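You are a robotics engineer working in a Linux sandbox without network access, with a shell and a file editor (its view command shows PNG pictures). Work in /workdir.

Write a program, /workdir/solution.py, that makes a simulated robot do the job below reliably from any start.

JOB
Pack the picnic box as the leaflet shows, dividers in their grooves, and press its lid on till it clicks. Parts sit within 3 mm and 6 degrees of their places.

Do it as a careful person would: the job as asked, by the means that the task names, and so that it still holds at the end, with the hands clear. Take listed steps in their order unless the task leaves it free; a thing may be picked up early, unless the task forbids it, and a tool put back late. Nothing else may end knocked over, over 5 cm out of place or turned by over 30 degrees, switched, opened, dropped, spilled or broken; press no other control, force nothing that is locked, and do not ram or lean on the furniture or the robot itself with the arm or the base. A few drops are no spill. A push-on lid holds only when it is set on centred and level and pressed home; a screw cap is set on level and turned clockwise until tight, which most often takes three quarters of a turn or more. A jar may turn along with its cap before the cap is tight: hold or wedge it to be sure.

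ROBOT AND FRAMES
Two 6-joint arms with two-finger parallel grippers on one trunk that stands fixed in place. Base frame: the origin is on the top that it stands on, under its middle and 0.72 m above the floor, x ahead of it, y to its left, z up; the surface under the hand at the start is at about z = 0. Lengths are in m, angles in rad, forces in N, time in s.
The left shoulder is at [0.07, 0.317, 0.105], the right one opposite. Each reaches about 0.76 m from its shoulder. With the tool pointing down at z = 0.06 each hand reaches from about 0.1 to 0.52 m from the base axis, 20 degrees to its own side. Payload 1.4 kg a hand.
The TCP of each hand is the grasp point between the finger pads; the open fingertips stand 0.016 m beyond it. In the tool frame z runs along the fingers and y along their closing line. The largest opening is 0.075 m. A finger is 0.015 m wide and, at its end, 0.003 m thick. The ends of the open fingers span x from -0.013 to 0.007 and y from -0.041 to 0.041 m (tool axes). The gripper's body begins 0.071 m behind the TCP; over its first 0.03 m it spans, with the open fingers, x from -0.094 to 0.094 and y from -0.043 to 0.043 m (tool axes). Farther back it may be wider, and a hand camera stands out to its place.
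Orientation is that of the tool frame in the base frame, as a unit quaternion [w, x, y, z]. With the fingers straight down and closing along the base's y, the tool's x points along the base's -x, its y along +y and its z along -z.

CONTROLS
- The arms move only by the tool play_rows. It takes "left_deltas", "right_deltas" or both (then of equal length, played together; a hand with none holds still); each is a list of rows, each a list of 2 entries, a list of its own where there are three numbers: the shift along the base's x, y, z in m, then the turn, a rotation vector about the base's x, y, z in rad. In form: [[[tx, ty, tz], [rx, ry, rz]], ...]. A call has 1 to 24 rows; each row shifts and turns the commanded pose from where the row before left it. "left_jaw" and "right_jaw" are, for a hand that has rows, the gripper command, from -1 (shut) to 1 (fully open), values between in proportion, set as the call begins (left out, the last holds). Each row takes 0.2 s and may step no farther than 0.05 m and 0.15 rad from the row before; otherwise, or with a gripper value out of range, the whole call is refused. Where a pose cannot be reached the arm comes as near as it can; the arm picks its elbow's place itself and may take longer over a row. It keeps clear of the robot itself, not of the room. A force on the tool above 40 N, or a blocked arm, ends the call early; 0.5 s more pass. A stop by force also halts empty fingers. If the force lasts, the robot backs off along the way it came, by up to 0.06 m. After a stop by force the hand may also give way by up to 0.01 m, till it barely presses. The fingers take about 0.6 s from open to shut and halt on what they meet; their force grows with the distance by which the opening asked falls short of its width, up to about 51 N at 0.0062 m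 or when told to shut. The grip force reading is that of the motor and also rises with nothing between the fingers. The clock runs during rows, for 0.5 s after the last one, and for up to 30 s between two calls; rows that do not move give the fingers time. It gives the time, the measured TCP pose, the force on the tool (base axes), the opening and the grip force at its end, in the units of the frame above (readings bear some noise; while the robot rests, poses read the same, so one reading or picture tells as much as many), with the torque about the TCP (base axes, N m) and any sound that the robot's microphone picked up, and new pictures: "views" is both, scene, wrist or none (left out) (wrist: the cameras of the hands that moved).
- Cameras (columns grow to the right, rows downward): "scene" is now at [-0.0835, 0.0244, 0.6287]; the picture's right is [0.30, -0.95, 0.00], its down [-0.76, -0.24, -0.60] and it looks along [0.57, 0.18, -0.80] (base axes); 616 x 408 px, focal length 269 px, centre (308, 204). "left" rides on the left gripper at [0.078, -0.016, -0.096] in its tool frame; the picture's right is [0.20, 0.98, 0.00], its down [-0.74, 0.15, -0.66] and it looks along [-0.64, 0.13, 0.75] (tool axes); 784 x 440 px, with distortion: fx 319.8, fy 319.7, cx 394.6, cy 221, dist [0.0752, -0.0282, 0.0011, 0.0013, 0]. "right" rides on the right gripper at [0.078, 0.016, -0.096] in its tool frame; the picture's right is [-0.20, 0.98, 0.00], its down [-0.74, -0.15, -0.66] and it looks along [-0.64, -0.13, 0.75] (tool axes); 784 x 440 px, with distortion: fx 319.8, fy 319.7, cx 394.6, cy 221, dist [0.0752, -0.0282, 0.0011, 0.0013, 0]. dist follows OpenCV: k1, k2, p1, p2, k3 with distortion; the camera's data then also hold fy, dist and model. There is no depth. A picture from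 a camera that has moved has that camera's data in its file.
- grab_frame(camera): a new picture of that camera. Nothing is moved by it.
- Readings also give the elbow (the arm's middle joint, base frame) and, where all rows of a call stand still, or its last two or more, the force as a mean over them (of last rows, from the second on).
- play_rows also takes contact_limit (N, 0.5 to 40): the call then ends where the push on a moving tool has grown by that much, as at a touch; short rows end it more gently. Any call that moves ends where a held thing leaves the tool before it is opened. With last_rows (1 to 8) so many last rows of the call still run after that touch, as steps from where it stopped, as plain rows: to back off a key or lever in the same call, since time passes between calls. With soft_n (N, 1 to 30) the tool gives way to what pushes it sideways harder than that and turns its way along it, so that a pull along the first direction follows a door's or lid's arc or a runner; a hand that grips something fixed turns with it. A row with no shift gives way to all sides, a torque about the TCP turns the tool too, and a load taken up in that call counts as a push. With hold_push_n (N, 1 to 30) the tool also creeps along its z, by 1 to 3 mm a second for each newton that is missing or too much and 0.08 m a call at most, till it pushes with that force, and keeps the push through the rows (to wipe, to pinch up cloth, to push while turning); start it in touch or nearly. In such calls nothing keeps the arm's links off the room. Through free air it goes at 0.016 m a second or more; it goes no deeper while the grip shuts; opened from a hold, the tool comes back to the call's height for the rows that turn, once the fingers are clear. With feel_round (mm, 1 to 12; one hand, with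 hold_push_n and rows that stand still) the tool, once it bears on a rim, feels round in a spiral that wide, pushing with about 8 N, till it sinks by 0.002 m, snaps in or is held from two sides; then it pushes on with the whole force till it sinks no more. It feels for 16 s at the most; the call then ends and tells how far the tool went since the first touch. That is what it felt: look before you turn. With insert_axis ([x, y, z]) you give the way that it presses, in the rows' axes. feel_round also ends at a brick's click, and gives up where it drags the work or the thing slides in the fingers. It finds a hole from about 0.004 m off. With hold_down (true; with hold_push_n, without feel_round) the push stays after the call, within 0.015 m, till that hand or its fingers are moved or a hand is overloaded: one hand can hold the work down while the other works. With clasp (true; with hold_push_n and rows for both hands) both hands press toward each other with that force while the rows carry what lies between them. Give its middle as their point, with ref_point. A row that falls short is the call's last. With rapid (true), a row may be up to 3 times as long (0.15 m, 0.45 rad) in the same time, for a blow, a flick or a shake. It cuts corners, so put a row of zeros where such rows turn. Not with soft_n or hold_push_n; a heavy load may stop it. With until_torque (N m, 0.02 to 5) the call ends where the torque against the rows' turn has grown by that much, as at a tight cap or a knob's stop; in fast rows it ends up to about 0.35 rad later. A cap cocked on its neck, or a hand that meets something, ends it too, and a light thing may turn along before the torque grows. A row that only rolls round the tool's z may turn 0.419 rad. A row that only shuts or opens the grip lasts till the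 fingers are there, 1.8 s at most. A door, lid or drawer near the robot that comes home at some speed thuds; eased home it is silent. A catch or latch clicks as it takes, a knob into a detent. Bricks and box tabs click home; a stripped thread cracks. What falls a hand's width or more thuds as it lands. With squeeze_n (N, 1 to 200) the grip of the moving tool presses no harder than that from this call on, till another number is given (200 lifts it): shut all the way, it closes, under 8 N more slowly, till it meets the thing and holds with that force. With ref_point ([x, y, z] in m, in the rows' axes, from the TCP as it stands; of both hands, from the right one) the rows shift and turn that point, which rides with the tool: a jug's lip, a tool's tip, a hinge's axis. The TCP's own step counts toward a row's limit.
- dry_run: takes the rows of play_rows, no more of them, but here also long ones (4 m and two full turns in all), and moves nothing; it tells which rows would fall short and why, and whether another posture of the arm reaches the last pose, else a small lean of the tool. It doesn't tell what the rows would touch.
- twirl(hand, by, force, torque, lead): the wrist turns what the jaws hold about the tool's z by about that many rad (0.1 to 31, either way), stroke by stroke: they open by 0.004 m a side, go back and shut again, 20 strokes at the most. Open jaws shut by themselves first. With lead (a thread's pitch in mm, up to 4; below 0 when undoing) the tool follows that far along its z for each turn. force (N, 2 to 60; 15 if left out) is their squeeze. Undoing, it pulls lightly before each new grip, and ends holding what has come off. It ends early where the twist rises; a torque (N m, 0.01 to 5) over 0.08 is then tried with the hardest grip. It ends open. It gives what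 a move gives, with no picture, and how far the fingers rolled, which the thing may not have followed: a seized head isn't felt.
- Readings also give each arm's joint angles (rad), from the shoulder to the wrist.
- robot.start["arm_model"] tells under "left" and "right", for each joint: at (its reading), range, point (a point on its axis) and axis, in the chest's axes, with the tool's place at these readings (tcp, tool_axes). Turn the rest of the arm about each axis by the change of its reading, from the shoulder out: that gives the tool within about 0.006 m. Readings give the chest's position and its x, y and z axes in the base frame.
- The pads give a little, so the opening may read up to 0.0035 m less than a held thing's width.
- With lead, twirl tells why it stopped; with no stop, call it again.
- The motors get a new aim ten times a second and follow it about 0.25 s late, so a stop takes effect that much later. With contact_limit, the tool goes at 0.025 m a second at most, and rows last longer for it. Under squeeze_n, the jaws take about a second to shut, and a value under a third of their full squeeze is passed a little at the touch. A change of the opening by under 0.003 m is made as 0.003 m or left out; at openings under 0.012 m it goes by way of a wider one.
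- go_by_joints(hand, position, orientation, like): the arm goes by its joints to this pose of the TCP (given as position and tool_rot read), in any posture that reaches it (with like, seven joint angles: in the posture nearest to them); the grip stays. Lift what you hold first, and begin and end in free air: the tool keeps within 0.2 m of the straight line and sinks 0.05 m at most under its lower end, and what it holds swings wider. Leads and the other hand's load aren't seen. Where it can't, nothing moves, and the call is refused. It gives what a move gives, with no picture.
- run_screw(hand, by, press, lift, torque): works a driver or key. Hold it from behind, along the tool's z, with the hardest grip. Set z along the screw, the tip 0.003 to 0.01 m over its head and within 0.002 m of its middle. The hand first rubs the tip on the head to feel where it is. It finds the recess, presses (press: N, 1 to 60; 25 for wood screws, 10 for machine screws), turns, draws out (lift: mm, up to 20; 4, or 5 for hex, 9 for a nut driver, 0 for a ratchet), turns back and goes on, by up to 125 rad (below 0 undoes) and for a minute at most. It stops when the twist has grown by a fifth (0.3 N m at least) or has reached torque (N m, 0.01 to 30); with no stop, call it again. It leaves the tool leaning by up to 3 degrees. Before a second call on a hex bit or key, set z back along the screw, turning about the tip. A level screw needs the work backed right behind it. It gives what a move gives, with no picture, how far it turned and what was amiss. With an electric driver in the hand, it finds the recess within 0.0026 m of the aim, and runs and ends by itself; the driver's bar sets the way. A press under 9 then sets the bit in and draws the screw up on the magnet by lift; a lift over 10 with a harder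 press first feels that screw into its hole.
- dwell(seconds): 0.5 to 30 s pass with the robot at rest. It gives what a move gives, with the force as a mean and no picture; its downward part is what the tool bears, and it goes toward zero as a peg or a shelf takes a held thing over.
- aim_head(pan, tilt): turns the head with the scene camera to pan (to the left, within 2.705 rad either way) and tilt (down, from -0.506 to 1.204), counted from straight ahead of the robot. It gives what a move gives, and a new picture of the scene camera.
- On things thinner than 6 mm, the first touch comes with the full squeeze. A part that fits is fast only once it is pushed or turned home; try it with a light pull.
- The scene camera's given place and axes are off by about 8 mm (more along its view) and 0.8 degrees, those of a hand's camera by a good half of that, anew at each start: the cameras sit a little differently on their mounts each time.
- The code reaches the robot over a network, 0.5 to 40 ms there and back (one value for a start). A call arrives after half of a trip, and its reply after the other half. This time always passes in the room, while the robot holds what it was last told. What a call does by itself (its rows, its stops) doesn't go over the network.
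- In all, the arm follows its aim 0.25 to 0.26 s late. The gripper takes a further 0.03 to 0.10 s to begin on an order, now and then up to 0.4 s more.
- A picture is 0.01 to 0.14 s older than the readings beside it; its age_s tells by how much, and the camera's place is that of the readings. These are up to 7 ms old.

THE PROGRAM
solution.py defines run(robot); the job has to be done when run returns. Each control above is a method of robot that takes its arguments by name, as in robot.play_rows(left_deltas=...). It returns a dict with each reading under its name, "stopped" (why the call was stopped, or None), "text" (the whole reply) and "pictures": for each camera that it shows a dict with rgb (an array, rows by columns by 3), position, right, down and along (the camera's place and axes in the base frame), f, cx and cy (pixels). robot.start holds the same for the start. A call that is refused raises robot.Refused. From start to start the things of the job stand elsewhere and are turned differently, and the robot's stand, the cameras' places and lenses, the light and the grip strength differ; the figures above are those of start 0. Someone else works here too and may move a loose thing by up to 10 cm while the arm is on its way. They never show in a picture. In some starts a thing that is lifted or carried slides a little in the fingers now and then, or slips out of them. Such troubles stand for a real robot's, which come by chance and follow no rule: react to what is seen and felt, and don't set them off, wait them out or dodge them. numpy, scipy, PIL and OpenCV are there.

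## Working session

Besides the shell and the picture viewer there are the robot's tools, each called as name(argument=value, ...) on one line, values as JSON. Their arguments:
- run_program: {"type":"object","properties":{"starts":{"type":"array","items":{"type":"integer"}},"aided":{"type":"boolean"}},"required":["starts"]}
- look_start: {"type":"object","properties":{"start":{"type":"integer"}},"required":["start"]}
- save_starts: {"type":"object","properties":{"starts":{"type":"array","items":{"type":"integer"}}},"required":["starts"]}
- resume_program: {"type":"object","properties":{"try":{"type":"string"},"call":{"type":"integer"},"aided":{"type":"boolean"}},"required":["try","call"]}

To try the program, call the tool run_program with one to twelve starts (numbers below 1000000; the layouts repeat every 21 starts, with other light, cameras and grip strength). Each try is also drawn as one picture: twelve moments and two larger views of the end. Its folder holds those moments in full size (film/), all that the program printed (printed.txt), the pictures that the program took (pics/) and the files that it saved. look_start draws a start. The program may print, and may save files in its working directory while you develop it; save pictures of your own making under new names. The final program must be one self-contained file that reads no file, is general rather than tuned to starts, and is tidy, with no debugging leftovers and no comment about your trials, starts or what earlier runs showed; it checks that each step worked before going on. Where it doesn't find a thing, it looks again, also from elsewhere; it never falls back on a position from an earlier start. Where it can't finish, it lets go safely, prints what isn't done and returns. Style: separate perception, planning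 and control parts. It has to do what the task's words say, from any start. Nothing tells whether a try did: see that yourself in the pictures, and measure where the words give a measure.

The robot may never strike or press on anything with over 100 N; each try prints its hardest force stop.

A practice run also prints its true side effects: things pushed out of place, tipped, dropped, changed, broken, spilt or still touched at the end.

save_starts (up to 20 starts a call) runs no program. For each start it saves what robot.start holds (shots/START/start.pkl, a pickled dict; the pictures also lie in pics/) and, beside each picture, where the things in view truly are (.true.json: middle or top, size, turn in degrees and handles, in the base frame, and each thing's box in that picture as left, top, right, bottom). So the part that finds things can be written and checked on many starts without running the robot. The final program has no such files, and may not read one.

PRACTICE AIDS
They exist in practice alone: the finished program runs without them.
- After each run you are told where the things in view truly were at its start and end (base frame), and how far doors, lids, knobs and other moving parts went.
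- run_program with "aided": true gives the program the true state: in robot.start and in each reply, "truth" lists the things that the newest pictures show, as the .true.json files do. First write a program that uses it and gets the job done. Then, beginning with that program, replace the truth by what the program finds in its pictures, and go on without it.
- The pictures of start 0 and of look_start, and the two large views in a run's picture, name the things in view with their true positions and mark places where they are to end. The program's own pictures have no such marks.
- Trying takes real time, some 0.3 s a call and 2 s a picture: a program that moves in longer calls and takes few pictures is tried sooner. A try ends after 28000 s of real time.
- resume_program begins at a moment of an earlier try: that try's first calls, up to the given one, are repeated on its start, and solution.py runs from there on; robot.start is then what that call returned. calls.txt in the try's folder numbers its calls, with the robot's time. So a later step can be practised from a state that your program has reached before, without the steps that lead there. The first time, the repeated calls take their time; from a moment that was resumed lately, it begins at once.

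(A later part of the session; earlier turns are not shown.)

```bash
cd /workdir && cat src/d_scene.py
```

```text
# ======================================================================================
# Perception: one joint belief about the arms, the cameras and the things
# ======================================================================================

class Belief:
    """A Gaussian over all the small errors; each user owns a slot of it."""

    def __init__(self):
        self.mean, self.cov = np.zeros(0), np.zeros((0, 0))

    def claim(self, sigma):
        slot = slice(len(self.mean), len(self.mean) + len(sigma))
        self.mean, self.cov = np.pad(self.mean, (0, len(sigma))), np.pad(self.cov, (0, len(sigma)))
        self.reset(slot, np.diag(sigma ** 2))
        return slot

    def reset(self, slot, covariance):
        self.fade(slot, np.zeros(len(covariance)), covariance)

    def fade(self, slot, keep, covariance):
        self.mean[slot] *= keep
        self.cov[slot] *= keep[:, None]
        self.cov[:, slot] *= keep
        self.cov[slot, slot] += covariance

    def update(self, slopes, information, pull):
        """Take in evidence about slopes @ errors."""
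        cross = self.cov @ slopes.T
        gain = cross @ np.linalg.inv(np.eye(len(pull)) + information @ slopes @ cross)
        self.mean += gain @ pull
        self.cov -= gain @ information @ cross.T
        self.cov = (self.cov + self.cov.T) / 2


class Node:
    """Something with an uncertain pose on its parent; without a parent it is on the table."""

    def __init__(self, belief, parent=None, base=None, sigma=np.zeros(6)):
        self.belief, self.parent, self.base = belief, parent, base
        self.slot = belief.claim(sigma)

    @property
    def local(self):
        return self.base @ twisted(self.belief.mean[self.slot])

    @property
    def pose(self):
        return self.parent.pose @ self.local if self.parent else self.local

    def slopes(self):
        """The twist of this node, about the base frame's origin, per error."""
        slopes = self.parent.slopes() if self.parent else np.zeros((6, len(self.belief.mean)))
        slopes[:, self.slot] += adjoint(self.pose)
        return slopes


class Thing(Node):
    """A part or an obstacle. It is known once found, and sure once seen from close by."""

    def __init__(self, belief, kind):
        super().__init__(belief)
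        self.kind, self.solids = kind, kind.solids
        self.sure, self.seen, self.missed = False, -1, -1
        self.packed = False     # checked in its place, and left alone since
        self.reversal = 0.0     # the evidence that its top is where its foot is believed to be

    @property
    def known(self):
        return self.base is not None

    @property
    def lost(self):
        return not self.known or self.missed > self.seen

    @property
    def toppled(self):
        return abs(self.pose[2, 2]) < 0.5

    @property
    def middle(self):
        return (self.pose @ shift(*self.kind.middle))[:3, 3]

    def put(self, pose, sigma, parent=None):
        """Start afresh at a pose, with deviations about the middle in the parent's axes."""
        self.parent, self.base = parent, inverse(parent.pose) @ pose if parent else pose
        self.belief.reset(self.slot, doubt(self.kind, self.base, sigma))
        self.solids = self.kind.solids

    def squash(self, factor):
        """Note that the fingers which hold it press it thinner by a factor."""
        axis = self.local[1, :3]
        warp = frame(np.eye(3) + (factor - 1) * np.outer(axis, axis), self.kind.middle)
        self.solids = [solid.warped(warp @ shift(*-self.kind.middle)) for solid in self.kind.solids]

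    def reconsider(self):
        """Swap a toppled thing's top and foot if the evidence says so, and tell whether it did."""
        swap = self.reversal > 0 and self.toppled
        if swap:
            self.put(self.pose @ self.kind.flip, spread(0.7, 2), self.parent)
            self.reversal *= -1
        return swap

    def loosen(self, sigma):
        self.belief.fade(self.slot, np.ones(6), doubt(self.kind, self.base, sigma))


def doubt(kind, pose, sigma):
    change = adjoint(frame(pose[:3, :3].T, kind.middle))
    return change @ np.diag(sigma ** 2) @ change.T


class Hand:
    """Where a tool truly is: its reading, bent by joint offsets, sag, play and the arm's footing."""

    PLAY = np.full(6, 0.2 * DEG)
    MASSES = np.array([1.2, 1.0, 0.4, 1.2])     # upper arm, forearm, wrist, gripper
    SHARES = np.array([[0, .5, .5, 0, 0, 0], [0, 0, .5, .5, 0, 0], [0, 0, 0, 1, 0, 0], [0, 0, 0, 0, 0, 1]])
    BORNE = np.arange(6)[:, None] <= np.array([1, 2, 3, 5])

    def __init__(self, belief, name, start):
        self.belief, self.name, self.parent = belief, name, None
        self.linkage = Linkage(start["arm_model"][name])
        self.footing = belief.claim(spread(7, 0.8))
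        self.offsets = belief.claim(np.full(6, 1.5 * DEG))
        self.softness = belief.claim(np.array([0, 3, 4, 10, 10, 10]) * 1e-3)
        self.play = belief.claim(self.PLAY)
        self.joints = self.width = self.held = self.girth = None
        self.read(start)
        mount = inverse(self.reading) @ camera_pose(start["pictures"][name])
        self.camera = Node(belief, self, mount, spread(np.array([3.3, 3.3, 6]), 0.4))

    def read(self, reply):
        w, *xyz = reply[self.name + "_tool_rot"]
        self.reading = frame(Rotation.from_quat([*xyz, w]).as_matrix(), reply[self.name + "_position"])
        self.force, self.grip = np.array(reply[self.name + "_wrist_force"]), reply[self.name + "_gripper_force"]
        joints, width = self.linkage.joints(self.reading), reply[self.name + "_grip_width"]
        if self.joints is not None:
            moved = (abs(joints - self.joints) - 0.0005).clip(0)
            keep = np.exp(-moved / 0.08)
            self.belief.fade(self.play, keep, np.diag(self.PLAY ** 2 * (1 - keep ** 2 + 0.3 * moved.any())))
        if self.width is None or abs(width - self.width) > 0.25 * MM:
            self.width, self.solids = width, finger_solids(width)
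        self.joints = joints
        self.axes, self.loads = self._mechanics(joints)
        self._cache = None, None

    def _mechanics(self, joints):
        """The joints' unit twists and the torque that gravity puts on each."""
        links = self.linkage.links(joints)
        points = np.stack([link[..., :3, 3] for link in links], -2)
        axes = np.stack([link[..., :3, axis] for link, axis in zip(links, Linkage.AXES)], -2)
        weights = self.SHARES @ points
        weights[..., 3, :] -= 0.07 * axes[..., 5, :]
        levers = weights[..., None, :, :] - points[..., None, :]
        torques = 9.8 * (levers[..., 0] * axes[..., 1:2] - levers[..., 1] * axes[..., 0:1])
        return np.concatenate([np.cross(points, axes), axes], -1), (torques * self.BORNE) @ self.MASSES

    def truth(self, reading):
        """The true tool pose at a reading, or at a stack of them."""
        mean, joints = self.belief.mean, self.linkage.joints(reading)
        bent = joints + mean[self.offsets] + mean[self.play] + mean[self.softness] * self._mechanics(joints)[1]
        base = shift(*self.linkage.base)
        footing = base @ twisted(mean[self.footing]) @ inverse(base)
        return footing @ self.linkage.tool(bent) @ inverse(self.linkage.tool(joints)) @ reading

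    def reading_for(self, pose, rounds=3):
        """The reading at which the tool is truly at a pose."""
        reading = pose
        for _ in range(rounds):
            reading = reading @ inverse(self.truth(reading)) @ pose
        return reading

    @property
    def foot(self):
        return self.linkage.base + self.belief.mean[self.footing][:3]

    @property
    def pose(self):
        key = self.belief.mean.tobytes()
        if self._cache[0] != key:
            self._cache = key, self.truth(self.reading)
        return self._cache[1]

    def slopes(self):
        slopes = np.zeros((6, len(self.belief.mean)))
        slopes[:, self.footing] = adjoint(shift(*self.linkage.base))
        slopes[:, self.offsets] = slopes[:, self.play] = self.axes.T
        slopes[:, self.softness] = self.axes.T * self.loads
        return slopes


def camera_pose(data):
    axes = np.array([data["right"], data["down"], data["along"]], float).T
    return frame(Rotation.from_matrix(axes).as_matrix(), data["position"])


def heading(pose):
    return np.arctan2(pose[1, 0], pose[0, 0])


def resting(kind, pose, point):
    """The pose moved so that the thing rests on the level of a point, with its middle above that point."""
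    points = carry(pose, kind.points)
    middle = carry(pose, kind.middle[None])[0]
    return shift(point[0] - middle[0], point[1] - middle[1], point[2] - points[:, 2].min()) @ pose


def in_sight(kind):
    """How far the hand's camera is trusted with each way of shifting in the fingers.

    It sees a divider edge on, and a squashed cake's outline hardly tells how it leans.
    """
    return np.array([0.2, 1, 0.5, 1, 0.05, 1] if kind in DIVIDERS else [0.7, 1, 1, 1, 0.25, 1] if kind in CAKES else [1] * 6)


def pinched(kind, held, planned):
    """A thing's pose in the tool's frame once the pads have centred it and turned it flat against them."""
    axis = held[:3, :3] @ planned[1, :3]
    if kind.is_round:
        axis = np.array([0, 1, 0]) - held[:3, 2] * held[1, 2]
    swing = np.cross(axis / norm(axis), (0, 1, 0))
    held = shift(*BITE) @ twisted(np.r_[0, 0, 0, swing]) @ shift(*-BITE) @ held
    return shift(y=-carry(held, kind.middle[None])[0, 1]) @ held


class Scene:
    """Finds and follows everything on the table in the pictures it is given."""

    def __init__(self, start):
        self.belief = belief = Belief()
        self.hands = {name: Hand(belief, name, start) for name in HANDS}
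        self.cameras = {name: hand.camera for name, hand in self.hands.items()}
        self.cameras["scene"] = Node(belief, sigma=spread(np.array([8, 8, 14]), 0.9))
        self.gains = dict.fromkeys(self.cameras, np.array([0.95, 1.0, 1.12]))
        self.mat, self.box, self.leaflet, self.rack, self.cloth, self.lid = (
            Thing(belief, kind) for kind in (MAT, BOX, LEAFLET, RACK, CLOTH, LID))
        self.parts = [Thing(belief, kind) for kind, *_ in PLAN]
        self.things = [self.mat, self.box, *self.parts, self.lid, self.leaflet, self.rack, self.cloth]
        self.count, self.focus = 0, None
        self.hints = {}         # by kind, the points where the scene camera has seen its paint
        self.unsearched = np.ones(len(AROUND_MAT))      # the odds that a missing thing has been overlooked there
        self.phantoms = []      # (kind, point) that a close look did not bear out

    def read(self, reply):
        for hand in self.hands.values():
            hand.read(reply)

    def take(self, hand, thing, planned, width, pose=None):
        """Note that a hand has closed on a thing of some width, about as planned (thing in the tool's frame)."""
        held = pinched(thing.kind, inverse(hand.pose) @ (thing.pose if pose is None else pose), planned)
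        turns = np.array([2, 3, 2]) if thing.kind.small else np.array([0.7, 0.7, 0.4])
        thing.put(hand.pose @ held, spread(np.array([1.2, 0.3, 0.7]), turns) * in_sight(thing.kind), hand)
        hand.held, hand.girth = thing, width

    def seat(self, hand, level):
        """Note that what a hand holds has been pushed flat against the floor of the box."""
        thing = hand.held
        there = inverse(self.box.pose) @ thing.pose
        pose = self.box.pose @ resting(thing.kind, turn(2, heading(there)), (*carry(there, thing.kind.middle[None])[0, :2], level))
        self.take(hand, thing, inverse(hand.pose) @ pose, hand.girth, pose)

    def leave(self, hand, parent, level):
        """Note that a hand has let go of what it held, on a level in the box or on the table."""
        thing, hand.held = hand.held, None
        pose, sigma = thing.pose, spread(2, 4)
        if abs(pose[2, 2]) > 0.9:
            upright = turn(2, heading(pose)) @ turn(0, np.pi * (pose[2, 2] < 0))
            pose = resting(thing.kind, upright, (*thing.middle[:2], level))
            sigma = spread(np.array([1.5, 1.5, 0.4]), np.array([1.2, 1.2, 3]) * (1 if thing.kind.small else 0.4))
        thing.put(pose, sigma, parent)
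        if parent:
            self.jostle()

    def settle(self, thing, pose):
        """Note that a divider is held by its grooves, at a pose that they fix."""
        thing.put(pose, spread(np.array([0.3, 0.3, 0.1]), np.array([0.5, 0.5, 0.2])), self.box)

    def lose(self, thing):
        """Note that a thing is no longer where it was believed to be."""
        if isinstance(thing.parent, Hand):
            thing.parent.held = None
            thing.put(resting(thing.kind, thing.pose, thing.middle * (1, 1, 0)), spread(20, 20))
        if thing.sure:
            self.unsearched = 1 + 9.0 * (norm(carry(self.mat.pose, AROUND_MAT) - thing.middle) < 0.13)
        thing.sure, thing.seen, thing.missed = False, -1, self.count

    def refute(self, thing):
        """Note that what was taken for a thing from afar is something else."""
        self.phantoms.append((thing.kind, thing.middle))
        self.lose(thing)
        if thing is not self.box:
            thing.parent = thing.base = None

    def shows(self, thing):
        """Whether the last picture showed a thing where it is now believed to be."""
        return thing.seen == self.count

    def jostle(self):
        """Allow for the box, and for what is in it, having been touched."""
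        self.box.loosen(spread(np.array([0.6, 0.6, 0]), np.array([0, 0, 0.3])))
        for thing in self.parts:
            if thing.parent is self.box and thing.kind.small:
                thing.loosen(spread(np.array([0.4, 0.4, 0.1]), np.array([0.3, 0.3, 1])))

    def observe(self, name, data):
        """Update the belief with one picture."""
        self.count += 1
        for hand, thing in ((hand, hand.held) for hand in self.hands.values() if hand.held):
            thing.loosen(spread(np.array([0.2, 0.05, 0.2]), np.array([0.1, 0.5, 0.1])) * in_sight(thing.kind))
            if not thing.kind.squeeze:
                thing.squash(np.clip((hand.width + 0.4 * MM) / hand.girth, 0.6, 1) ** (0.5 if thing.kind in CAKES else 1))
        self.picture, self.camera = Picture(data, self.gains[name]), self.cameras[name]
        self.close = name != "scene"
        self.fits = []  #DEV
        if not self.close:
            self.camera.base = camera_pose(data)
            if not self.mat.known:
                self._find_mat()
        if not self.mat.known or (self.close and not self.leaflet.known):
            return
        if self._balance(name):
            self.picture = Picture(data, self.gains[name])
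        self._calibrate()
        self._regain()
        plain = self.picture
        boxed = Picture(data, self.gains[name], LID_VEIL) if self._under_lid() else plain
        for thing in (self.mat, self.box, *self.parts, self.lid):
            self.picture = boxed if self.box in (thing, thing.parent) and thing is not self.lid else plain
< truncated lines 329-479 >
...         return [(spread(np.array([k, k, 0.3]), np.array([0.3, 0.3, 1.5 + k / 4])), 0.88) for k in (3, 22)]
        if isinstance(thing.parent, Hand):
            return [(spread(np.array([k / 2, 0.3, k]), np.array([0.5, 6, 0.5])) * in_sight(thing.kind), 0.8) for k in (3, 7)]
        flat, at_stake = np.array([1, 1, 0.05, 0.03, 0.03, 1]), thing is self.focus
        if thing.parent is self.box and thing.kind.small:
            return [(flat * spread(3, 6), 0.7), (spread(4, 10), 0.5 * at_stake)]
        if thing is self.mat or (thing.kind in DIVIDERS and thing.parent is self.box):
            return [(spread(3, 6), 0.7 * at_stake)]
        level, bound = flat if thing.kind in DIVIDERS else 1, 0.75 if thing.kind.small else 0.88
        return [(level * spread(3, 6), bound), (level * spread(9, 14), bound * at_stake)]

    def _follow(self, thing):
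        kind = thing.kind
        distance = norm(thing.middle - self.camera.pose[:3, 3])
        if (thing.packed and kind.small) or (thing.sure and not self.close) or (self.close and distance > 0.26 + 2 * kind.radius):
            return
        others, strayed = self._others(thing, *self._riders(thing)), np.zeros(6)
        match = self._track(thing, others)
        steady = thing.parent is not None and kind is not LID
        for slack, bound in self._slacks(thing):
            if match and match.support < bound and match.count > 24 and self.close:
                wider, gain = self._track(thing, others, slack), (1.5 if steady else 1.1) / np.sqrt(match.count)
                if wider and wider.support > max(0.65, match.support + gain) and wider.count > 0.7 * match.count:
                    match, strayed = wider, slack
                    self.fits.append(("WIDE", None))  #DEV
        self.fits.append((kind.name, match))  #DEV
        if match and match.support > (0.35 if kind is MAT and not self.close else 0.45 if isinstance(thing.parent, Hand) else 0.55):
            thing.loosen(strayed + spread(0.08, 0.2) * kind.small)
            pose, slopes, _ = self._relation(thing)
            self._accept(match, slopes, pose, kind.middle, kind.radius)
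            thing.seen, thing.sure = self.count, thing.sure or self.close
        elif match and match.count > (45 if steady else 30) and match.support < 0.3 and not thing.packed:
            thing.missed = self.count

    def _weigh_ends(self, thing):
        """What the picture says for a toppled thing being the other way round."""
        kind, pose = thing.kind, self._relation(thing)[0]
        if kind is OMELETTE:
            return swirl_score(self.picture, pose @ kind.flip) - swirl_score(self.picture, pose)
        loose, others = doubt(kind, np.eye(4), spread(1.5, 8)), self._others(thing)
        believed, turned = (fit(self.picture, kind.solids, way, loose, others) for way in (pose, pose @ kind.flip))
        slope = np.clip(thing.pose[2, 2], -0.15, 0.15) * (kind in CAKES)    # a cake's narrower top lies lower
        return slope + (turned.snugness - believed.snugness if believed and turned else 0)

    # ---- finding things ---------------------------------------------------------------

    def _enter(self, thing, pose, sigma, parent=None):
        """Enter a newly found thing; where it lies on its level is known only as seen from the camera."""
        thing.put(pose, np.r_[0.3, 0.3, sigma[2:]], parent)
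        sighting = np.linalg.inv(doubt(thing.kind, pose, np.r_[sigma[:2], np.ones(4)]))
        self.belief.update(self._relation(thing)[1], sighting, np.zeros(6))

    def _find_mat(self):
        """The mat is the cool rectangle on the warm table that bears the box; its y axis points ahead."""
        cell, (_, saturation, value) = 0.005, self.picture.hsv
        span = np.arange(-200, 201) * cell
        grid = np.stack(np.meshgrid(span, span, [MAT.height]), -1)[:, :, 0]
        pixels = self.picture.pixels(carry(inverse(self.camera.pose), grid))
        coolness = probe((1 - saturation / 0.35).clip(0, 1) * (value > 0.25), pixels) * self.picture.shows(pixels)
        yellow = probe(self.picture.paint("yellow"), pixels) * self.picture.shows(pixels)
        length, width = np.round(2 * MAT.half / cell).astype(int)
        best = 0.25, None
        for yaw in range(-180, 0, 3):
            spin = cv2.getRotationMatrix2D((200, 200), yaw, 1)
            plan, box = (cv2.warpAffine(image.astype("f4"), spin, image.shape) for image in (coolness, yellow))
            band, ends = cv2.blur(plan, (length, 5)), cv2.blur(plan, (5, width))
            sides = np.maximum(*(np.roll(band, k * (width // 2 + 3), 0) for k in (-1, 1)))
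            ends = np.maximum(*(np.roll(ends, k * (length // 2 + 3), 1) for k in (-1, 1)))
            borne = cv2.dilate(cv2.blur(box, (30, 22)), np.ones((width // 3, length // 2)))
            score = (cv2.blur(plan, (length, width)) - 0.7 * sides - 0.3 * ends) * (borne / 0.6).clip(0, 1)
            row, column = np.unravel_index(score.argmax(), score.shape)
            if score.max() > best[0]:
                best = score.max(), turn(2, yaw * DEG) @ shift(span[column], span[row])
        print(best[0]) if PRINT else 0  #DEV
        if best[1] is not None:
            self._enter(self.mat, best[1], spread(np.array([20, 20, 0.1]), np.array([0.01, 0.01, 3])))

    def on_mat(self, point):
        """How far a point lies inside the mat's edge, seen from above."""
        return (MAT.half - abs(carry(inverse(self.mat.pose), np.atleast_2d(point))[:, :2])).min(1)

    def level(self, point):
        return MAT.height * np.clip(0.5 + self.on_mat(point)[0] / 0.03, 0, 1)

    def in_box(self, point):
        return self.box.known and (abs(carry(inverse(self.box.pose), point[None])[0, :2]) < BOX.half).all()

    def _rest(self, kind, lean, yaw, point):
        """The pose, and the doubt about it, of a thing at rest with its middle over a point."""
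        inside, boxed = self.on_mat(point)[0], kind is not BOX and self.in_box(point)
        astride = abs(inside) < (kind.radius + 10 * MM if kind.small else 25 * MM)
        level = RACK_FLOOR if kind in DIVIDERS and not boxed else self.level(point)
        level += boxed * (BOX.height - 4 * MM if kind is LID else FLOOR)
        pose = resting(kind, turn(2, yaw) @ turn(1, lean * DEG), (point[0], point[1], level))
        tilt = 12 if lean or boxed or (astride and kind.small) else 3 if astride or kind.small else 0.3
        return pose, spread(np.array([10, 10, 10 if boxed else 3 if astride else 0.5]), np.array([tilt, tilt, 12]))

    def _candidates(self, kind, wanted):
        """Points over which lies a patch of a kind's topmost paint that nothing else accounts for."""
        mark, size = kind.mark, np.sort(kind.mark.high - kind.mark.low)
        view = inverse(self.camera.pose)
        screen = [(LEAFLET.solids[0], view @ self.leaflet.pose)]
        if not self.close and kind is ROLL:     # the arms are black and white too
            screen += self._limbs()
        owners = [(solid, view @ other.pose) for other in self.things
                  if not other.lost and other not in wanted and any(s.paint == mark.paint for s in other.solids)
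                  and not (kind is LID and self.close and self.in_box(other.middle))
                  for solid in other.solids if solid.paint != "clear"]
        mask = self.picture.paint(mark.paint) > 0.5
        for points, area in self._blobs(mask, mark.centre[2] + 4 * MM, 40 if self.close else 3):
            point, seen = points.mean(0), carry(view, points)
            u, v, _ = carry(inverse(self.mat.pose), point[None])[0]
            if (0.08 < area / (size[1] * size[2]) < 3 and abs(u) < 0.6 and -0.4 < v < 0.3
                    and 0.06 < min(norm(point - hand.linkage.base) for hand in self.hands.values()) < 0.85
                    and norm(point[:2]) > 65 * MM
                    and not (self.cloth.known and norm((point - self.cloth.middle)[:2]) < 0.055)
                    and (not self.close or norm(seen.mean(0)) < 0.3 + kind.radius)
                    and hidden(seen, screen, 3 * MM).mean() < 0.5 and hidden(2 * seen, owners, 2 * MM).mean() < 0.6):
                yield point

    def _recognise(self, kind, point, others):
        """Try a kind over a point in each of its ways of resting; gives the best (merit, pose, sigma, match)."""
        view, eye = inverse(self.camera.pose), self.camera.pose[:3, 3]
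        reach = np.clip(kind.radius * self.picture.focal[0] / norm(carry(view, point[None])[0]) / 2, 3, 30)
        trials, found = [], []
        for lean in (0, *kind.topples):
            step = 15 if not kind.small else 30 if self.close else 45
            yaws = range(-90, 90, step) if not kind.is_round else range(0, 360, step) if lean else [0]
            for yaw in yaws:
                pose, sigma = self._rest(kind, lean, heading(self.mat.pose) + yaw * DEG, point)
                mark = carry(pose, kind.mark.centre[None])[0]
                pose[:3, 3] += eye + (point - eye) * (mark[2] - eye[2]) / (point[2] - eye[2]) - mark
                slid, score = slide_onto(self.picture, kind.solids, view @ pose, others, reach)
                trials.append((score + 0.1 * (lean == 0), pose, sigma, slid))
        for score, pose, sigma, slid in sorted(trials, key=lambda trial: -trial[0])[:4 if self.close else 2]:
            if kind in DIVIDERS and self.close and abs(slid[:3, 1] @ slid[:3, 3]) < 0.25 * norm(slid[:3, 3]):
                break   # seen end on, its ends are too easily mistaken
            slopes = adjoint(inverse(pose)) @ self.camera.slopes()
            covariance = doubt(kind, pose, sigma) + slopes @ self.belief.cov @ slopes.T
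            match = fit(self.picture, kind.solids, view @ pose, covariance, others, slid) if score > 0.15 else None
            if match and match.count > 20 and match.contrast > 0.3:
                found.append((match.support + match.contrast + 0.05 * (pose[2, 2] > 0.9), pose, sigma, match))
        return max(found, key=lambda entry: entry[0], default=(0,))

    def _worth_a_try(self, point, wanted):
        """A patch is examined if it lies where a wanted thing should be, or could be in the hand's way."""
        if not self.close and any(kind is wanted[0].kind and norm((p - point)[:2]) < 0.03 for kind, p in self.phantoms):
            return False
        if any(t.known and norm((t.middle - point)[:2]) < 25 * MM + t.kind.radius / 3 for t in wanted):
            return True
        lost = [t for t in wanted if t.lost]
        if self.box in lost:
            return True
        if self.focus in lost:
            return self.close or self.focus.parent is self.box or not self.in_box(point)
        handy = not self.close or norm((self.camera.parent.pose[:3, 3] - point)[:2]) < 0.12
        return bool(lost) and handy and not self.in_box(point)

    def _search(self, wanted):
        """Look for things of one kind that are unknown, gone from their place or not yet seen from close by."""
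        kind, others = wanted[0].kind, self._others(*wanted)
        points = [point for point in self._candidates(kind, wanted) if self._worth_a_try(point, wanted)]
        if kind.mark.blends and self.close and self.focus in wanted and self.focus.parent is self.box:
            points += [self.focus.middle + (x, y, 0) for x, y in itertools.product((0, -0.02, 0.02), repeat=2)]
        if self.close and self.focus in wanted and not self.focus.lost:
            points.append(carry(self.focus.pose, kind.mark.centre[None])[0])
        found = [self._recognise(kind, point, others) for point in points]
        if not self.close:
            self.hints.setdefault(kind, []).extend(points)
        taken = [t.middle for t in self.parts if t.kind is kind and not t.lost and t not in wanted]
        for merit, pose, sigma, match in sorted((f for f in found if f[0] > 1.0), key=lambda entry: -entry[0]):
            middle = (self.camera.pose @ match.pose @ shift(*kind.middle))[:3, 3]
            there = [t for t in wanted if t.known and norm(t.middle - middle) < 15 * MM + kind.radius]
            lost = [t for t in wanted if t.lost]
            thing = min(there or lost, key=lambda t: norm(t.middle - middle) if t.known else 0.12, default=None)
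            if thing and all(norm(middle - other) > min(kind.half) for other in taken):
                self.fits.append((kind.name + " found %.2f" % merit, match))  #DEV
                self._enter(thing, pose, sigma, self.box if kind is not BOX and self.in_box(middle) else None)
                self._accept(match, self._relation(thing)[1], inverse(self.camera.pose) @ pose, kind.middle, kind.radius)
                thing.seen, thing.missed, thing.reversal = self.count, -1, 0.0
                thing.sure = self.close and (thing is self.focus and match.support > 0.92 if kind in DIVIDERS else match.support > 0.75)
                wanted.remove(thing)
                taken.append(middle)

    def _displaced(self, thing):
        """Whether the picture shows some other part where a thing was thought to be."""
        return not self.shows(thing) and any(
            other.kind.small and other.sure and self.shows(other) and norm(other.middle - thing.middle) < min(other.kind.half) + 8 * MM
            for other in self.parts)

    def _note_searched(self):
        points = carry(inverse(self.camera.pose) @ self.mat.pose, AROUND_MAT)
        shown = self.picture.shows(self.picture.pixels(points), 25) & (points[:, 2] > 0)
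        shown &= ~hidden(points, self._others() + ([] if self.close else self._limbs()), 10 * MM)
        self.unsearched[shown] *= np.where(norm(points[shown]) < 0.28, 0.1, 1) if self.close else 0.65

    def _find_surroundings(self):
        """The leaflet leans behind the mat, and a cloth may lie near it."""
        behind, sigma = self.mat.pose @ shift(y=0.18) @ turn(0, -30 * DEG), spread(np.array([15, 15, 1]), 1)
        match = fit(self.picture, LEAFLET.solids, inverse(self.camera.pose) @ behind, doubt(LEAFLET, behind, sigma), [])
        self.fits.append(("leaflet", match))  #DEV
        self.leaflet.put(self.camera.pose @ match.pose if match and match.support > 0.5 else behind, sigma, self.mat)
        patches = [(area, points.mean(0)) for points, area in self._blobs(self.picture.paint("teal") > 0.5, 0.025, 60)
                   if self.on_mat(points.mean(0))[0] > -0.3]
        if patches:
            self.cloth.put(shift(*max(patches, key=lambda patch: patch[0])[1][:2]), spread(5, 1), self.mat)

    def _find_rack(self):
        """The rack lies under the two dividers while they stand side by side."""
        long, short = self.parts[:2]
        if long.known and short.known and not (long.parent or short.parent) and norm(long.middle - short.middle) < 0.06:
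            x, y, _ = (long.middle + short.middle) / 2
            self.rack.put(shift(x, y, MAT.height) @ turn(2, heading(long.pose)), spread(1, 1), self.mat)
            self.rack.sure = long.sure and short.sure
```

```bash
cd /workdir && sed -n 325,482p src/d_scene.py
```

```text
        plain = self.picture
        boxed = Picture(data, self.gains[name], LID_VEIL) if self._under_lid() else plain
        for thing in (self.mat, self.box, *self.parts, self.lid):
            self.picture = boxed if self.box in (thing, thing.parent) and thing is not self.lid else plain
            if thing.known and (thing.sure or (not thing.lost and (not self.close or thing in (self.mat, self.box)))):
                self._follow(thing)
        if not self.close and not self.leaflet.known:
            self._find_surroundings()
        sought = [t for t in (self.box, self.lid, *self.parts)
                  if (t.lost or (self.close and not t.sure)) and not isinstance(t.parent, Hand)]
        for kind in dict.fromkeys(t.kind for t in sought):
            self._search([t for t in sought if t.kind is kind])
        if not self.rack.sure:
            self._find_rack()
        for thing in self.parts:
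            if thing.kind.small and not (thing.sure or thing.lost or thing.parent) and self._displaced(thing):
                self.refute(thing)
        for thing in self.parts:
            if self.close and self.shows(thing) and thing.toppled and not isinstance(thing.parent, Hand):
                thing.reversal += self._weigh_ends(thing)
        if self.focus and self.focus.lost:
            self._note_searched()

    # ---- what a picture should show ---------------------------------------------------

    def _others(self, *but):
        """Everything else that can hide a thing, as (solid, pose in the camera's frame)."""
        view = inverse(self.camera.pose)
        nodes = [t for t in self.things if t.known and t is not self.mat] + list(self.hands.values())
        nodes = [node for node in nodes if node not in but]
        poses = [view @ node.pose for node in nodes]
        return [(solid, pose) for node, pose in zip(nodes, poses) for solid in node.solids if solid.paint != "clear"]

    def _under_lid(self):
        """Whether the box is seen through the lid's dome."""
        view = inverse(self.camera.pose)
        return (self.lid.parent is not None and self.box.known
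                and hidden(carry(view, self.box.middle[None]), [(LID.solids[-1], view @ self.lid.pose)], 0.0)[0])

    def _limbs(self):
        view = inverse(self.camera.pose)
        return [(solid, view @ hand.linkage.links(hand.joints)[link]) for hand in self.hands.values() for link, solid in LIMBS]

    def _relation(self, node):
        """A node's pose in the camera's frame, its twist per error, and that twist's covariance."""
        slopes = adjoint(inverse(node.pose)) @ (node.slopes() - self.camera.slopes())
        return inverse(self.camera.pose) @ node.pose, slopes, slopes @ self.belief.cov @ slopes.T

    def _on_level(self, pixels, height):
        """Where the sight lines through pixels meet a level plane."""
        eye = self.camera.pose
        rays = self.picture.rays(np.asarray(pixels, float)) @ eye[:3, :3].T
        return eye[:3, 3] + rays * ((height - eye[2, 3]) / rays[:, 2:].clip(max=-1e-3))

    def _blobs(self, mask, height, least):
        """The patches of a mask, each as a sample of its points on a level plane and its area there."""
        count, labels, stats, _ = cv2.connectedComponentsWithStats(mask.astype("u1"))
        for label in range(1, count):
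            x, y, width, rows, size = stats[label]
            if size >= least:
                pixels = np.argwhere(labels[y:y + rows, x:x + width] == label)[::size // 1500 + 1, ::-1] + (x, y)
                points = self._on_level(pixels, height)
                depth = carry(inverse(self.camera.pose), points)[:, 2].mean()
                yield points, size * (depth / self.picture.focal[0]) ** 2

    def _balance(self, name):
        """Set the camera's white balance from the bare mat; tells whether it changed."""
        grid = np.stack(np.meshgrid(np.arange(-0.38, 0.39, 0.01), np.arange(-0.13, 0.14, 0.01), [0.006]), -1)
        points = carry(inverse(self.camera.pose) @ self.mat.pose, grid.reshape(-1, 3))
        points = points[self.picture.shows(self.picture.pixels(points))]
        points = points[~hidden(points, self._others(self.mat), 8 * MM)]
        pixels = self.picture.pixels(points)[None]
        bare = probe(self.picture.paint("mat"), pixels)[0] > 0.2 if len(points) else np.zeros(0, bool)
        if bare.sum() < 120:
            return False
        gain = MAT_COLOUR / np.median(probe(self.picture.raw, pixels)[0][bare], axis=0)
        changed = abs(gain / self.gains[name] - 1).max() > 0.05
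        self.gains[name] = (gain + self.gains[name]) / 2 if self.close and not changed else gain
        return changed

    # ---- following known things -------------------------------------------------------

    def _accept(self, match, slopes, pose, middle, radius):
        """Fuse a match, allowing for small faults of the shape and the lens."""
        blur = 0.12 * MM + 0.15 * norm((pose @ shift(*middle))[:3, 3]) / self.picture.focal[0]
        change = adjoint(shift(*middle))
        floor = change @ np.diag(np.repeat([blur, blur / radius], 3) ** 2) @ change.T
        soften = np.linalg.inv(np.eye(6) + match.information @ floor)
        self.belief.update(slopes, soften @ match.information, soften @ match.pull)

    def _calibrate(self):
        """Learn from the fingers how a hand's camera sits on its mount."""
        hand = self.camera.parent
        if hand is None or hand.width < 20 * MM or np.trace(self.belief.cov[self.camera.slot, self.camera.slot]) < 1e-6:
            return
        pose, slopes, covariance = self._relation(hand)
        match = fit(self.picture, hand.solids, pose, covariance, self._others(hand), rounds=7)
        self.fits.append(("fingers", match))  #DEV
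        if match and match.count > 120 and match.support > 0.8:
            self._accept(match, slopes, pose, np.zeros(3), 0.05)

    def _regain(self):
        """If the mat is out of place in a hand's picture, see whether the arm stands higher or lower than believed."""
        hand, others, belief = self.camera.parent, self._others(self.mat), self.belief
        match = hand and self._track(self.mat, others)
        if not match or match.count < 60 or match.support > 0.55:
            return
        best, plain, cov = (0.75, belief.mean.copy(), belief.cov.copy()), belief.mean.copy(), belief.cov
        belief.fade(hand.play, np.ones(6), np.diag((np.array([0.5, 1.5, 1.5, 1.5, 0.5, 0.5]) * DEG) ** 2))
        for droop in (0, -1.5, 1.5, -3, 3):
            belief.mean[hand.play] = plain[hand.play] + droop * DEG * np.array([0, 1, 1, 1, 0, 0])
            match = self._track(self.mat, others)
            if match and match.count > 60 and match.support > best[0]:
                best = match.support, belief.mean.copy(), cov
        _, belief.mean, belief.cov = best
        self.fits.append(("REGAIN %.2f" % best[0], match))  #DEV

    def _riders(self, thing):
        """Dividers in their grooves are fitted as one with the box, whose own edges are easily mistaken."""
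        return [part for part in self.parts if part.packed and part.parent is thing and part.kind in DIVIDERS]

    def _track(self, thing, others, slack=np.zeros(6)):
        """Fit a thing near where it is believed to be, allowing it to have strayed by a slack."""
        pose, _, covariance = self._relation(thing)
        covariance = covariance + doubt(thing.kind, thing.base, slack)
        solids = thing.solids + [solid.placed(rider.local) for rider in self._riders(thing) for solid in rider.solids]
        outline = Outline(self.picture, solids, pose, others)
        if len(outline) < 16:
            return None
        moves = outline.slopes(pose)
        reach = 3 * np.sqrt(((moves @ covariance) * moves).sum(1)).max()
        starts = [None]
        if reach > 6 and thing.kind is not MAT:
            starts = [slide_onto(self.picture, solids, pose, others, min(reach, 70))[0]]
        if thing.kind in DIVIDERS and slack.any():
            starts += [pose @ shift(k * slack[0]) for k in (-2, -1, 1, 2)]
        if thing.kind.mark.blends and slack.any():
            starts += [pose @ shift(x * MM, y * MM) for x, y in ((0, 0), (2, 0), (-2, 0), (0, 2), (0, -2))]
        if thing.kind.small and isinstance(thing.parent, Hand) and slack.any():     # it may have swung between the pads
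            swings = shift(*BITE) @ turn(1, np.array([-18, 18, -36, 36]) * DEG) @ shift(*-BITE)
            starts += list(pose @ inverse(thing.local) @ swings @ thing.local)
        if thing is self.box and self.close:    # its rims have several edges side by side
            starts += [pose @ shift(x * MM, y * MM) for x, y in ((0, 0), (3, 0), (-3, 0), (0, 3), (0, -3))]
        best, puff = None, 4 if thing.kind in CAKES and isinstance(thing.parent, Hand) else 0.25
        for match in filter(None, (fit(self.picture, solids, pose, covariance, others, s, puff=puff) for s in starts)):
            if best is None or match.support > best.support + 0.015:
                best = match
            if best.support > 0.965:
                break
        return best

    def _slacks(self, thing):
        """The ways in which a thing may have strayed unnoticed, each with the support below which it is tried."""
        if thing is self.box:
            return [(spread(np.array([k, k, 0.3]), np.array([0.3, 0.3, 1.5 + k / 4])), 0.88) for k in (3, 22)]
        if isinstance(thing.parent, Hand):
            return [(spread(np.array([k / 2, 0.3, k]), np.array([0.5, 6, 0.5])) * in_sight(thing.kind), 0.8) for k in (3, 7)]
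        flat, at_stake = np.array([1, 1, 0.05, 0.03, 0.03, 1]), thing is self.focus
```

```bash
cd /workdir && sed -n 1,330p src/f_control.py
```

```text
# ======================================================================================
# Control: moving an arm
# ======================================================================================

class Setback(Exception):
    """A step did not work out and has to be begun again."""


class Slip(Setback):
    """The robot reports that the held thing has left the fingers; with soft food that is often a false alarm."""


class Arm:
    """Moves one hand, and passes on to the scene what the robot reports."""

    STRIDE, SWING, ROWS = 0.04, 0.14, 24
    STICTION = np.array([6, 7, 12, 10, 7, 6]) * 1e-3    # how far a joint's aim may stray before it follows
    SETTLING = (2.2, -1.6, 1.05, -0.5, 0)

    def __init__(self, robot, planner, hand):
        self.robot, self.planner, self.scene, self.hand = robot, planner, planner.scene, hand
        self.command, self.settled = hand.reading, 1
        self.snapped = False    # whether the lid has been heard to snap on while this hand held it

    def _length(self, step):
        return max(norm(step[:3]) / self.STRIDE, norm(step[3:]) / self.SWING)

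    def _falls_short(self, reply):
        return any(key.startswith(self.hand.name + " hand") for key in reply)

    def play(self, *readings, still=0, opening=None, **options):
        """Lead the arm through readings, a row or more for each."""
        name, rows = self.hand.name, []
        for start, end in zip((self.command, *readings), readings):
            step = step_between(start, end)
            count = int(self._length(step)) + 1
            rows += [(step / count).reshape(2, 3).tolist()] * count
        rows += [[[0, 0, 0], [0, 0, 0]]] * still
        if opening is not None:
            options[name + "_jaw"] = float(np.clip(2 * opening / OPEN - 1, -1, 1))
        for first in range(0, len(rows), self.ROWS):
            try:
                reply = self.robot.play_rows(**{name + "_deltas": rows[first:first + self.ROWS]}, **options)
            except self.robot.Refused as refusal:
                self.resume()
                raise Setback(str(refusal))
            self.scene.read(reply)
            self.snapped |= self.hand.held is self.scene.lid and any(word in reply.get("heard", "") for word in ("snap", "click"))
            log("HEARD", reply["heard"]) if "heard" in reply else 0  #DEV
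            short = self._falls_short(reply)
            if readings and (short or "force" in (reply["stopped"] or "")):
                self.planner.barred.append((self.hand, self.hand.truth(readings[-1])))
            if short or reply["stopped"]:
                log("STOP", reply["stopped"], [(k, v) for k, v in reply.items() if " hand" in k])  #DEV
                self.resume()
                reason = reply["stopped"] or "the arm does not reach there"
                raise Slip(reason) if "left the tool" in reason else Setback(reason)
        self.command = readings[-1] if readings else self.command

    def resume(self):
        """Go on from where the tool has got to."""
        self.command, self.settled = self.hand.reading, 0

    def _reading_for(self, pose):
        reading = self.hand.reading_for(pose)
        if self.hand.linkage.joints(reading)[2] < Linkage.BEND + 0.08:
            self.planner.barred.append((self.hand, pose))
            raise Setback("the arm would be overstretched")
        return reading

    def _rocked(self, reading, amount):
        """A reading with every joint rocked a little, in the way that shifts the fingertips least."""
        linkage = self.hand.linkage
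        joints = linkage.joints(reading)
        ways = np.array(list(itertools.product((1,), *[(1, -1)] * 4, (1,)))) * self.STICTION
        way = ways[norm((linkage.tool(joints + ways) - linkage.tool(joints))[:, :3, 3]).argmin()]
        rocked = (joints + amount * way).clip(np.minimum(linkage.LOW, joints), np.maximum(linkage.HIGH, joints))
        return linkage.tool(rocked) @ inverse(linkage.tool(joints)) @ reading

    def slide(self, *poses, settle=True, alarms=4, **options):
        """Go straight through true poses. Rocking the joints on the way keeps their friction from holding them back."""
        way = [self.command]
        for pose in poses:
            start, step = way[-1], step_between(way[-1], self._reading_for(pose))
            count = max(int(max(norm(step[:3]) / (9 * MM), norm(step[3:]) / 0.07)) + 1, min(len(poses), 2))
            way += [stepped(start, step * k / count) for k in range(1, count + 1)]
        amounts = [1.6 * (-1) ** k for k in range(len(way) - 2, 0, -1)] + list(self.SETTLING if settle else [0])
        try:
            self.play(*map(self._rocked, way[1:] + way[-1:] * len(self.SETTLING), amounts), **options)
        except Slip:
            held = self.hand.held
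            if not (alarms and held and not held.kind.squeeze and self.holds(self.hand.girth)):
                raise
            return self.slide(*poses, settle=settle, alarms=alarms - 1, **options)
        lag = step_between(self.command, self.hand.reading)
        log("   slide", lag * 1e3, self.hand.force)  #DEV
        if settle and (norm(lag[:3]) < 2.5 * MM or self.settled == 0):
            self.settled += 1
            self.command = stepped(self.command, lag / min(self.settled, 6))

    def miss(self, pose, lever=25 * MM):
        """How far the worst of the points within a lever's length of the pads is from where it should be."""
        step = step_between(self.hand.pose @ shift(*BITE), pose @ shift(*BITE))
        return max(norm(step[:3]), lever * norm(step[3:]))

    def steer(self, goal, tolerance, lever=25 * MM, rounds=3, watch=(), **options):
        """Slide to a goal, which each look refines, until the tool is seen within the tolerance of it."""
        for _ in range(rounds):
            self.slide(goal(), **options)
            self.look(*watch)
            log("   miss", step_between(self.hand.pose, goal()) * 1e3)  #DEV
            if self.miss(goal(), lever) < tolerance:
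                return
        if self.miss(goal(), lever) > tolerance + 3 * MM:
            raise Setback("the hand does not get where it should")

    def lowest(self, pose):
        """The height of the lowest point of the gripper, or of what it holds, at a tool pose."""
        return carry(pose, load_points(self.hand))[:, 2].min()

    def above(self, pose):
        """A pose raised clear of everything on the table, with the wrist bent no further than it can."""
        linkage = self.hand.linkage
        reading = self.hand.reading_for(raised(self.hand, pose, max(self.planner.cruise() - self.lowest(pose), 0)))
        joints = linkage.joints(reading)
        eased = np.r_[joints[:3], joints.clip(linkage.LOW + 0.03, linkage.HIGH - 0.03)[3:]]
        return self.hand.truth(linkage.tool(eased) @ inverse(linkage.tool(joints)) @ reading)

    def rise(self):
        if self.lowest(self.hand.pose) < self.planner.cruise() - 8 * MM:
            self.slide(self.above(self.hand.pose), settle=False)
        if self.lowest(self.hand.pose) < self.planner.cruise() - 14 * MM:
            self.resume()
            self.slide(self.above(self.hand.pose))

    def reaches(self, *poses):
        """Ask the robot whether it would travel to a true pose and slide on to others; if not, the last is barred."""
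        self.rise()
        readings = [self.hand.reading_for(pose) for pose in poses]
        way = [self.command, *self.planner.route(self.hand, self.hand.reading, readings[0])[5::5], *readings[1:]]
        rows = [step_between(start, end).reshape(2, 3).tolist() for start, end in zip(way, way[1:])]
        reply = self.robot.dry_run(**{self.hand.name + "_deltas": rows})
        if self._falls_short(reply):
            log("BARRED", reply["text"][:130])  #DEV
            self.planner.barred.append((self.hand, poses[-1]))
        return not self._falls_short(reply)

    def travel(self, pose, opening=None):
        """Go over everything on the table to a true pose."""
        self.rise()
        way, kept = self.planner.route(self.hand, self.hand.reading, self._reading_for(pose)), [self.command]
        for reading, after in zip(way[1:], way[2:]):
            turned = abs(self.hand.linkage.joints(after) - self.hand.linkage.joints(kept[-1]))[:3].max()
            if self._length(step_between(kept[-1], after)) >= 1 or turned > self.SWING:
                kept.append(reading)
        self.play(*kept[1:], way[-1], still=2, opening=opening)
        log("   travel", step_between(self.hand.pose, pose) * 1e3)  #DEV

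    def look(self, *watch):
        """Take a picture, which has to show the watched things."""
        self.scene.observe(self.hand.name, self.robot.grab_frame(camera=self.hand.name)["pictures"][self.hand.name])
        self.expect(*watch)

    def expect(self, *things):
        for thing in things:
            if not self.scene.shows(thing):
                if thing is not self.hand.held:
                    self.scene.lose(thing)
                raise Setback("the %s is not where it was" % thing.kind.name)

    def work_jaws(self, *readings, **order):
        """Give the fingers an order and time; food that gives in them is easily reported as gone, so that is ignored."""
        with contextlib.suppress(Setback):
            self.play(*readings, still=not readings, **order)

    def close(self, width, squeeze):
        """Shut the fingers on something of a width, with a force or else till it is slightly dented; tells if they hold it."""
        if squeeze:
            self.play(still=1, opening=0, squeeze_n=squeeze)
            return self.holds(width)
        start, force = self.hand.width, 1
        for tries_left in range(4, -1, -1):
            self.work_jaws(shift(z=0.2 * MM) @ self.command, self.command, opening=0, squeeze_n=force)
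            dent = width - self.hand.width
            log(" nip", "%.1f" % ((start - width) * 1e3), force, "%.1f" % (dent * 1e3), self.hand.grip)  #DEV
            if dent > width / 3:
                return False
            if (1.5 * MM < dent < 4.6 * MM and self.hand.grip < 3.5) or not tries_left:
                break
            force = min(self.hand.grip + 0.6, 3) if dent < 0 and self.hand.grip > 1.3 else 1
            self.work_jaws(opening=max(start, width + RUN_UPS[0]), squeeze_n=200)
        self.work_jaws(opening=self.hand.width + 0.2 * MM, squeeze_n=200)
        return dent > 1.5 * MM or self.holds(width)

    def holds(self, width):
        """Whether the fingers bear on something of about this width."""
        forces = [self.hand.grip]
        while np.mean(forces) < 1.2 and len(forces) < 3:
            self.work_jaws()
            forces.append(self.hand.grip)
        log(" holds", self.hand.width * 1e3, width * 1e3, forces)  #DEV
        return np.mean(forces) > 0.5 and 0.5 * width < self.hand.width < 1.2 * width + 3 * MM


# ======================================================================================
# Control: the job
# ======================================================================================

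class Packer:
    """Packs the parts one by one, and checks each step by sight or touch."""

    ATTEMPTS = 12
    PRESSES = ((0, 19), (-2, 21), (2, 21), (0, 30))     # the lid's sidestep along the box in mm, and the force in N

    def __init__(self, robot):
        self.robot, self.scene = robot, Scene(robot.start)
        self.planner = Planner(self.scene)
        self.arms = {hand: Arm(robot, self.planner, hand) for hand in self.planner.hands}
        self.attempts, self.placings = Counter(), Counter()
        self.reviews, self.reviewed = 0, False
        self.since = 0      # the count of pictures when the last review began
        self.move, self.unseen, self.presses = None, 0, 0
        self.gaze = robot.start["head pan, tilt"]

    @property
    def closed(self):
        return any(arm.snapped for arm in self.arms.values())

    def run(self):
        self.scene.observe("scene", self.robot.start["pictures"]["scene"])
        self.finish()

    def finish(self):
        while (thing := self.upcoming()) and self.attempts[thing] < self.ATTEMPTS:
            checkpoint(self, thing)  #DEV
            self.attempts[thing] += 1
            try:
                self.advance(thing)
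            except Setback as setback:
                print("Setback with the %s: %s" % (thing.kind.name, setback))
                log("SETBACK", setback)  #DEV
        self.withdraw()
        undone = [t.kind.name for t in self.scene.parts if not t.packed or self.planner.misfit(t) > 1]
        undone += ["lid"] * (not self.closed)
        print("Not done: " + ", ".join(undone) if undone else "The box is packed and its lid has clicked home.")

    def leeway(self, thing):
        """The share of the tolerance that a part may use up: little at first, more once it has been set right."""
        return max(min(0.5 + 0.17 * self.placings[thing], 1.2), 0.83 * (self.reviews > 0))

    def upcoming(self):
        """The thing to deal with next; the box itself stands for a look at it from both sides."""
        scene = self.scene
        held = [hand.held for hand in self.arms if hand.held]
        if held or self.closed:
            return None if self.closed else held[0]
        part = self.planner.next_part()
        if not scene.box.sure or not (part or self.reviewed):
            return scene.box
        return part or scene.lid

    def advance(self, thing):
        """Bring a thing one stage nearer to where it belongs."""
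        self.steady()
        if thing is self.scene.box:
            return self.review()
        self.locate(self.scene.box)
        if not isinstance(thing.parent, Hand):
            self.locate(thing)
            packable = thing.parent is self.scene.box and thing.kind is not LID
            if packable and (self.verified(thing) or not self.mendable(thing)):
                log("PACKED", thing.kind.name, "%.2f" % self.planner.misfit(thing))  #DEV
                thing.packed = True
                if thing.kind in DIVIDERS and self.planner.misfit(thing) < 1:
                    self.scene.settle(thing, self.planner.place(thing))
                return
            if self.beyond_reach(thing):
                return self.rake(thing)
            self.pick(thing)
            self.reviewed &= thing.kind is LID or self.reviews > 2
        self.scene.focus, arm = thing, self.arms[thing.parent]
        due = thing is (self.planner.next_part() or self.scene.lid) and self.move.spot is None and self.unseen < 2
        if not (due and self.planner.set_down(arm.hand, self.planner.delivery(thing), self.move.width)):
            self.set_aside(arm)
        elif thing.kind in DIVIDERS:
            self.insert(arm)
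        elif thing.kind is LID:
            self.cover(arm)
        else:
            self.put(arm, lambda: self.planner.delivery(thing), self.scene.box)

    def steady(self):
        """Make sure that what should be in a hand still is, and that both hands are clear of the table's things."""
        for hand, arm in self.arms.items():
            if hand.held:
                arm.play(still=3)
            if hand.held and not arm.holds(hand.girth):
                arm.look()
                if not self.scene.shows(hand.held) or hand.held.kind.squeeze:
                    print("The %s has slipped out of the fingers." % hand.held.kind.name)
                    self.scene.lose(hand.held)
                    arm.play(still=2, opening=min(hand.girth + 20 * MM, OPEN))
            arm.rise()

    def withdraw(self):
        """Set down whatever is still held, and draw both hands back."""
        for hand, arm in self.arms.items():
            steps = [] if self.closed else [self.steady, lambda: hand.held and self.set_aside(arm)]
            for step in steps + [lambda: hand.held and self.lower(arm), lambda: arm.travel(self.planner.parking(hand))]:
                with contextlib.suppress(Setback):
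                    step()

    # ---- looking ----------------------------------------------------------------------

    def overview(self, sideways=0.0, down=0.0):
        reply = self.robot.aim_head(pan=self.gaze[0] + sideways, tilt=min(self.gaze[1] + down, 1.2))
        self.scene.read(reply)
        self.scene.observe("scene", reply["pictures"]["scene"])

    def make_way(self, arm, point):
        """Draw the other arm back if it stands near a point."""
        for other in self.arms.values():
            if other is not arm and self.planner.crowds(other.hand, arm.hand, point):
                other.travel(self.planner.parking(other.hand, point))

    def inspect(self, point, across=np.zeros(3), distance=0.07):
        """Look at a point with the hand that reaches it best, across a direction if one is given."""
        for _ in range(12):
            hand, pose = self.planner.viewpoint(point, across, distance)
            arm = self.arms[hand]
```

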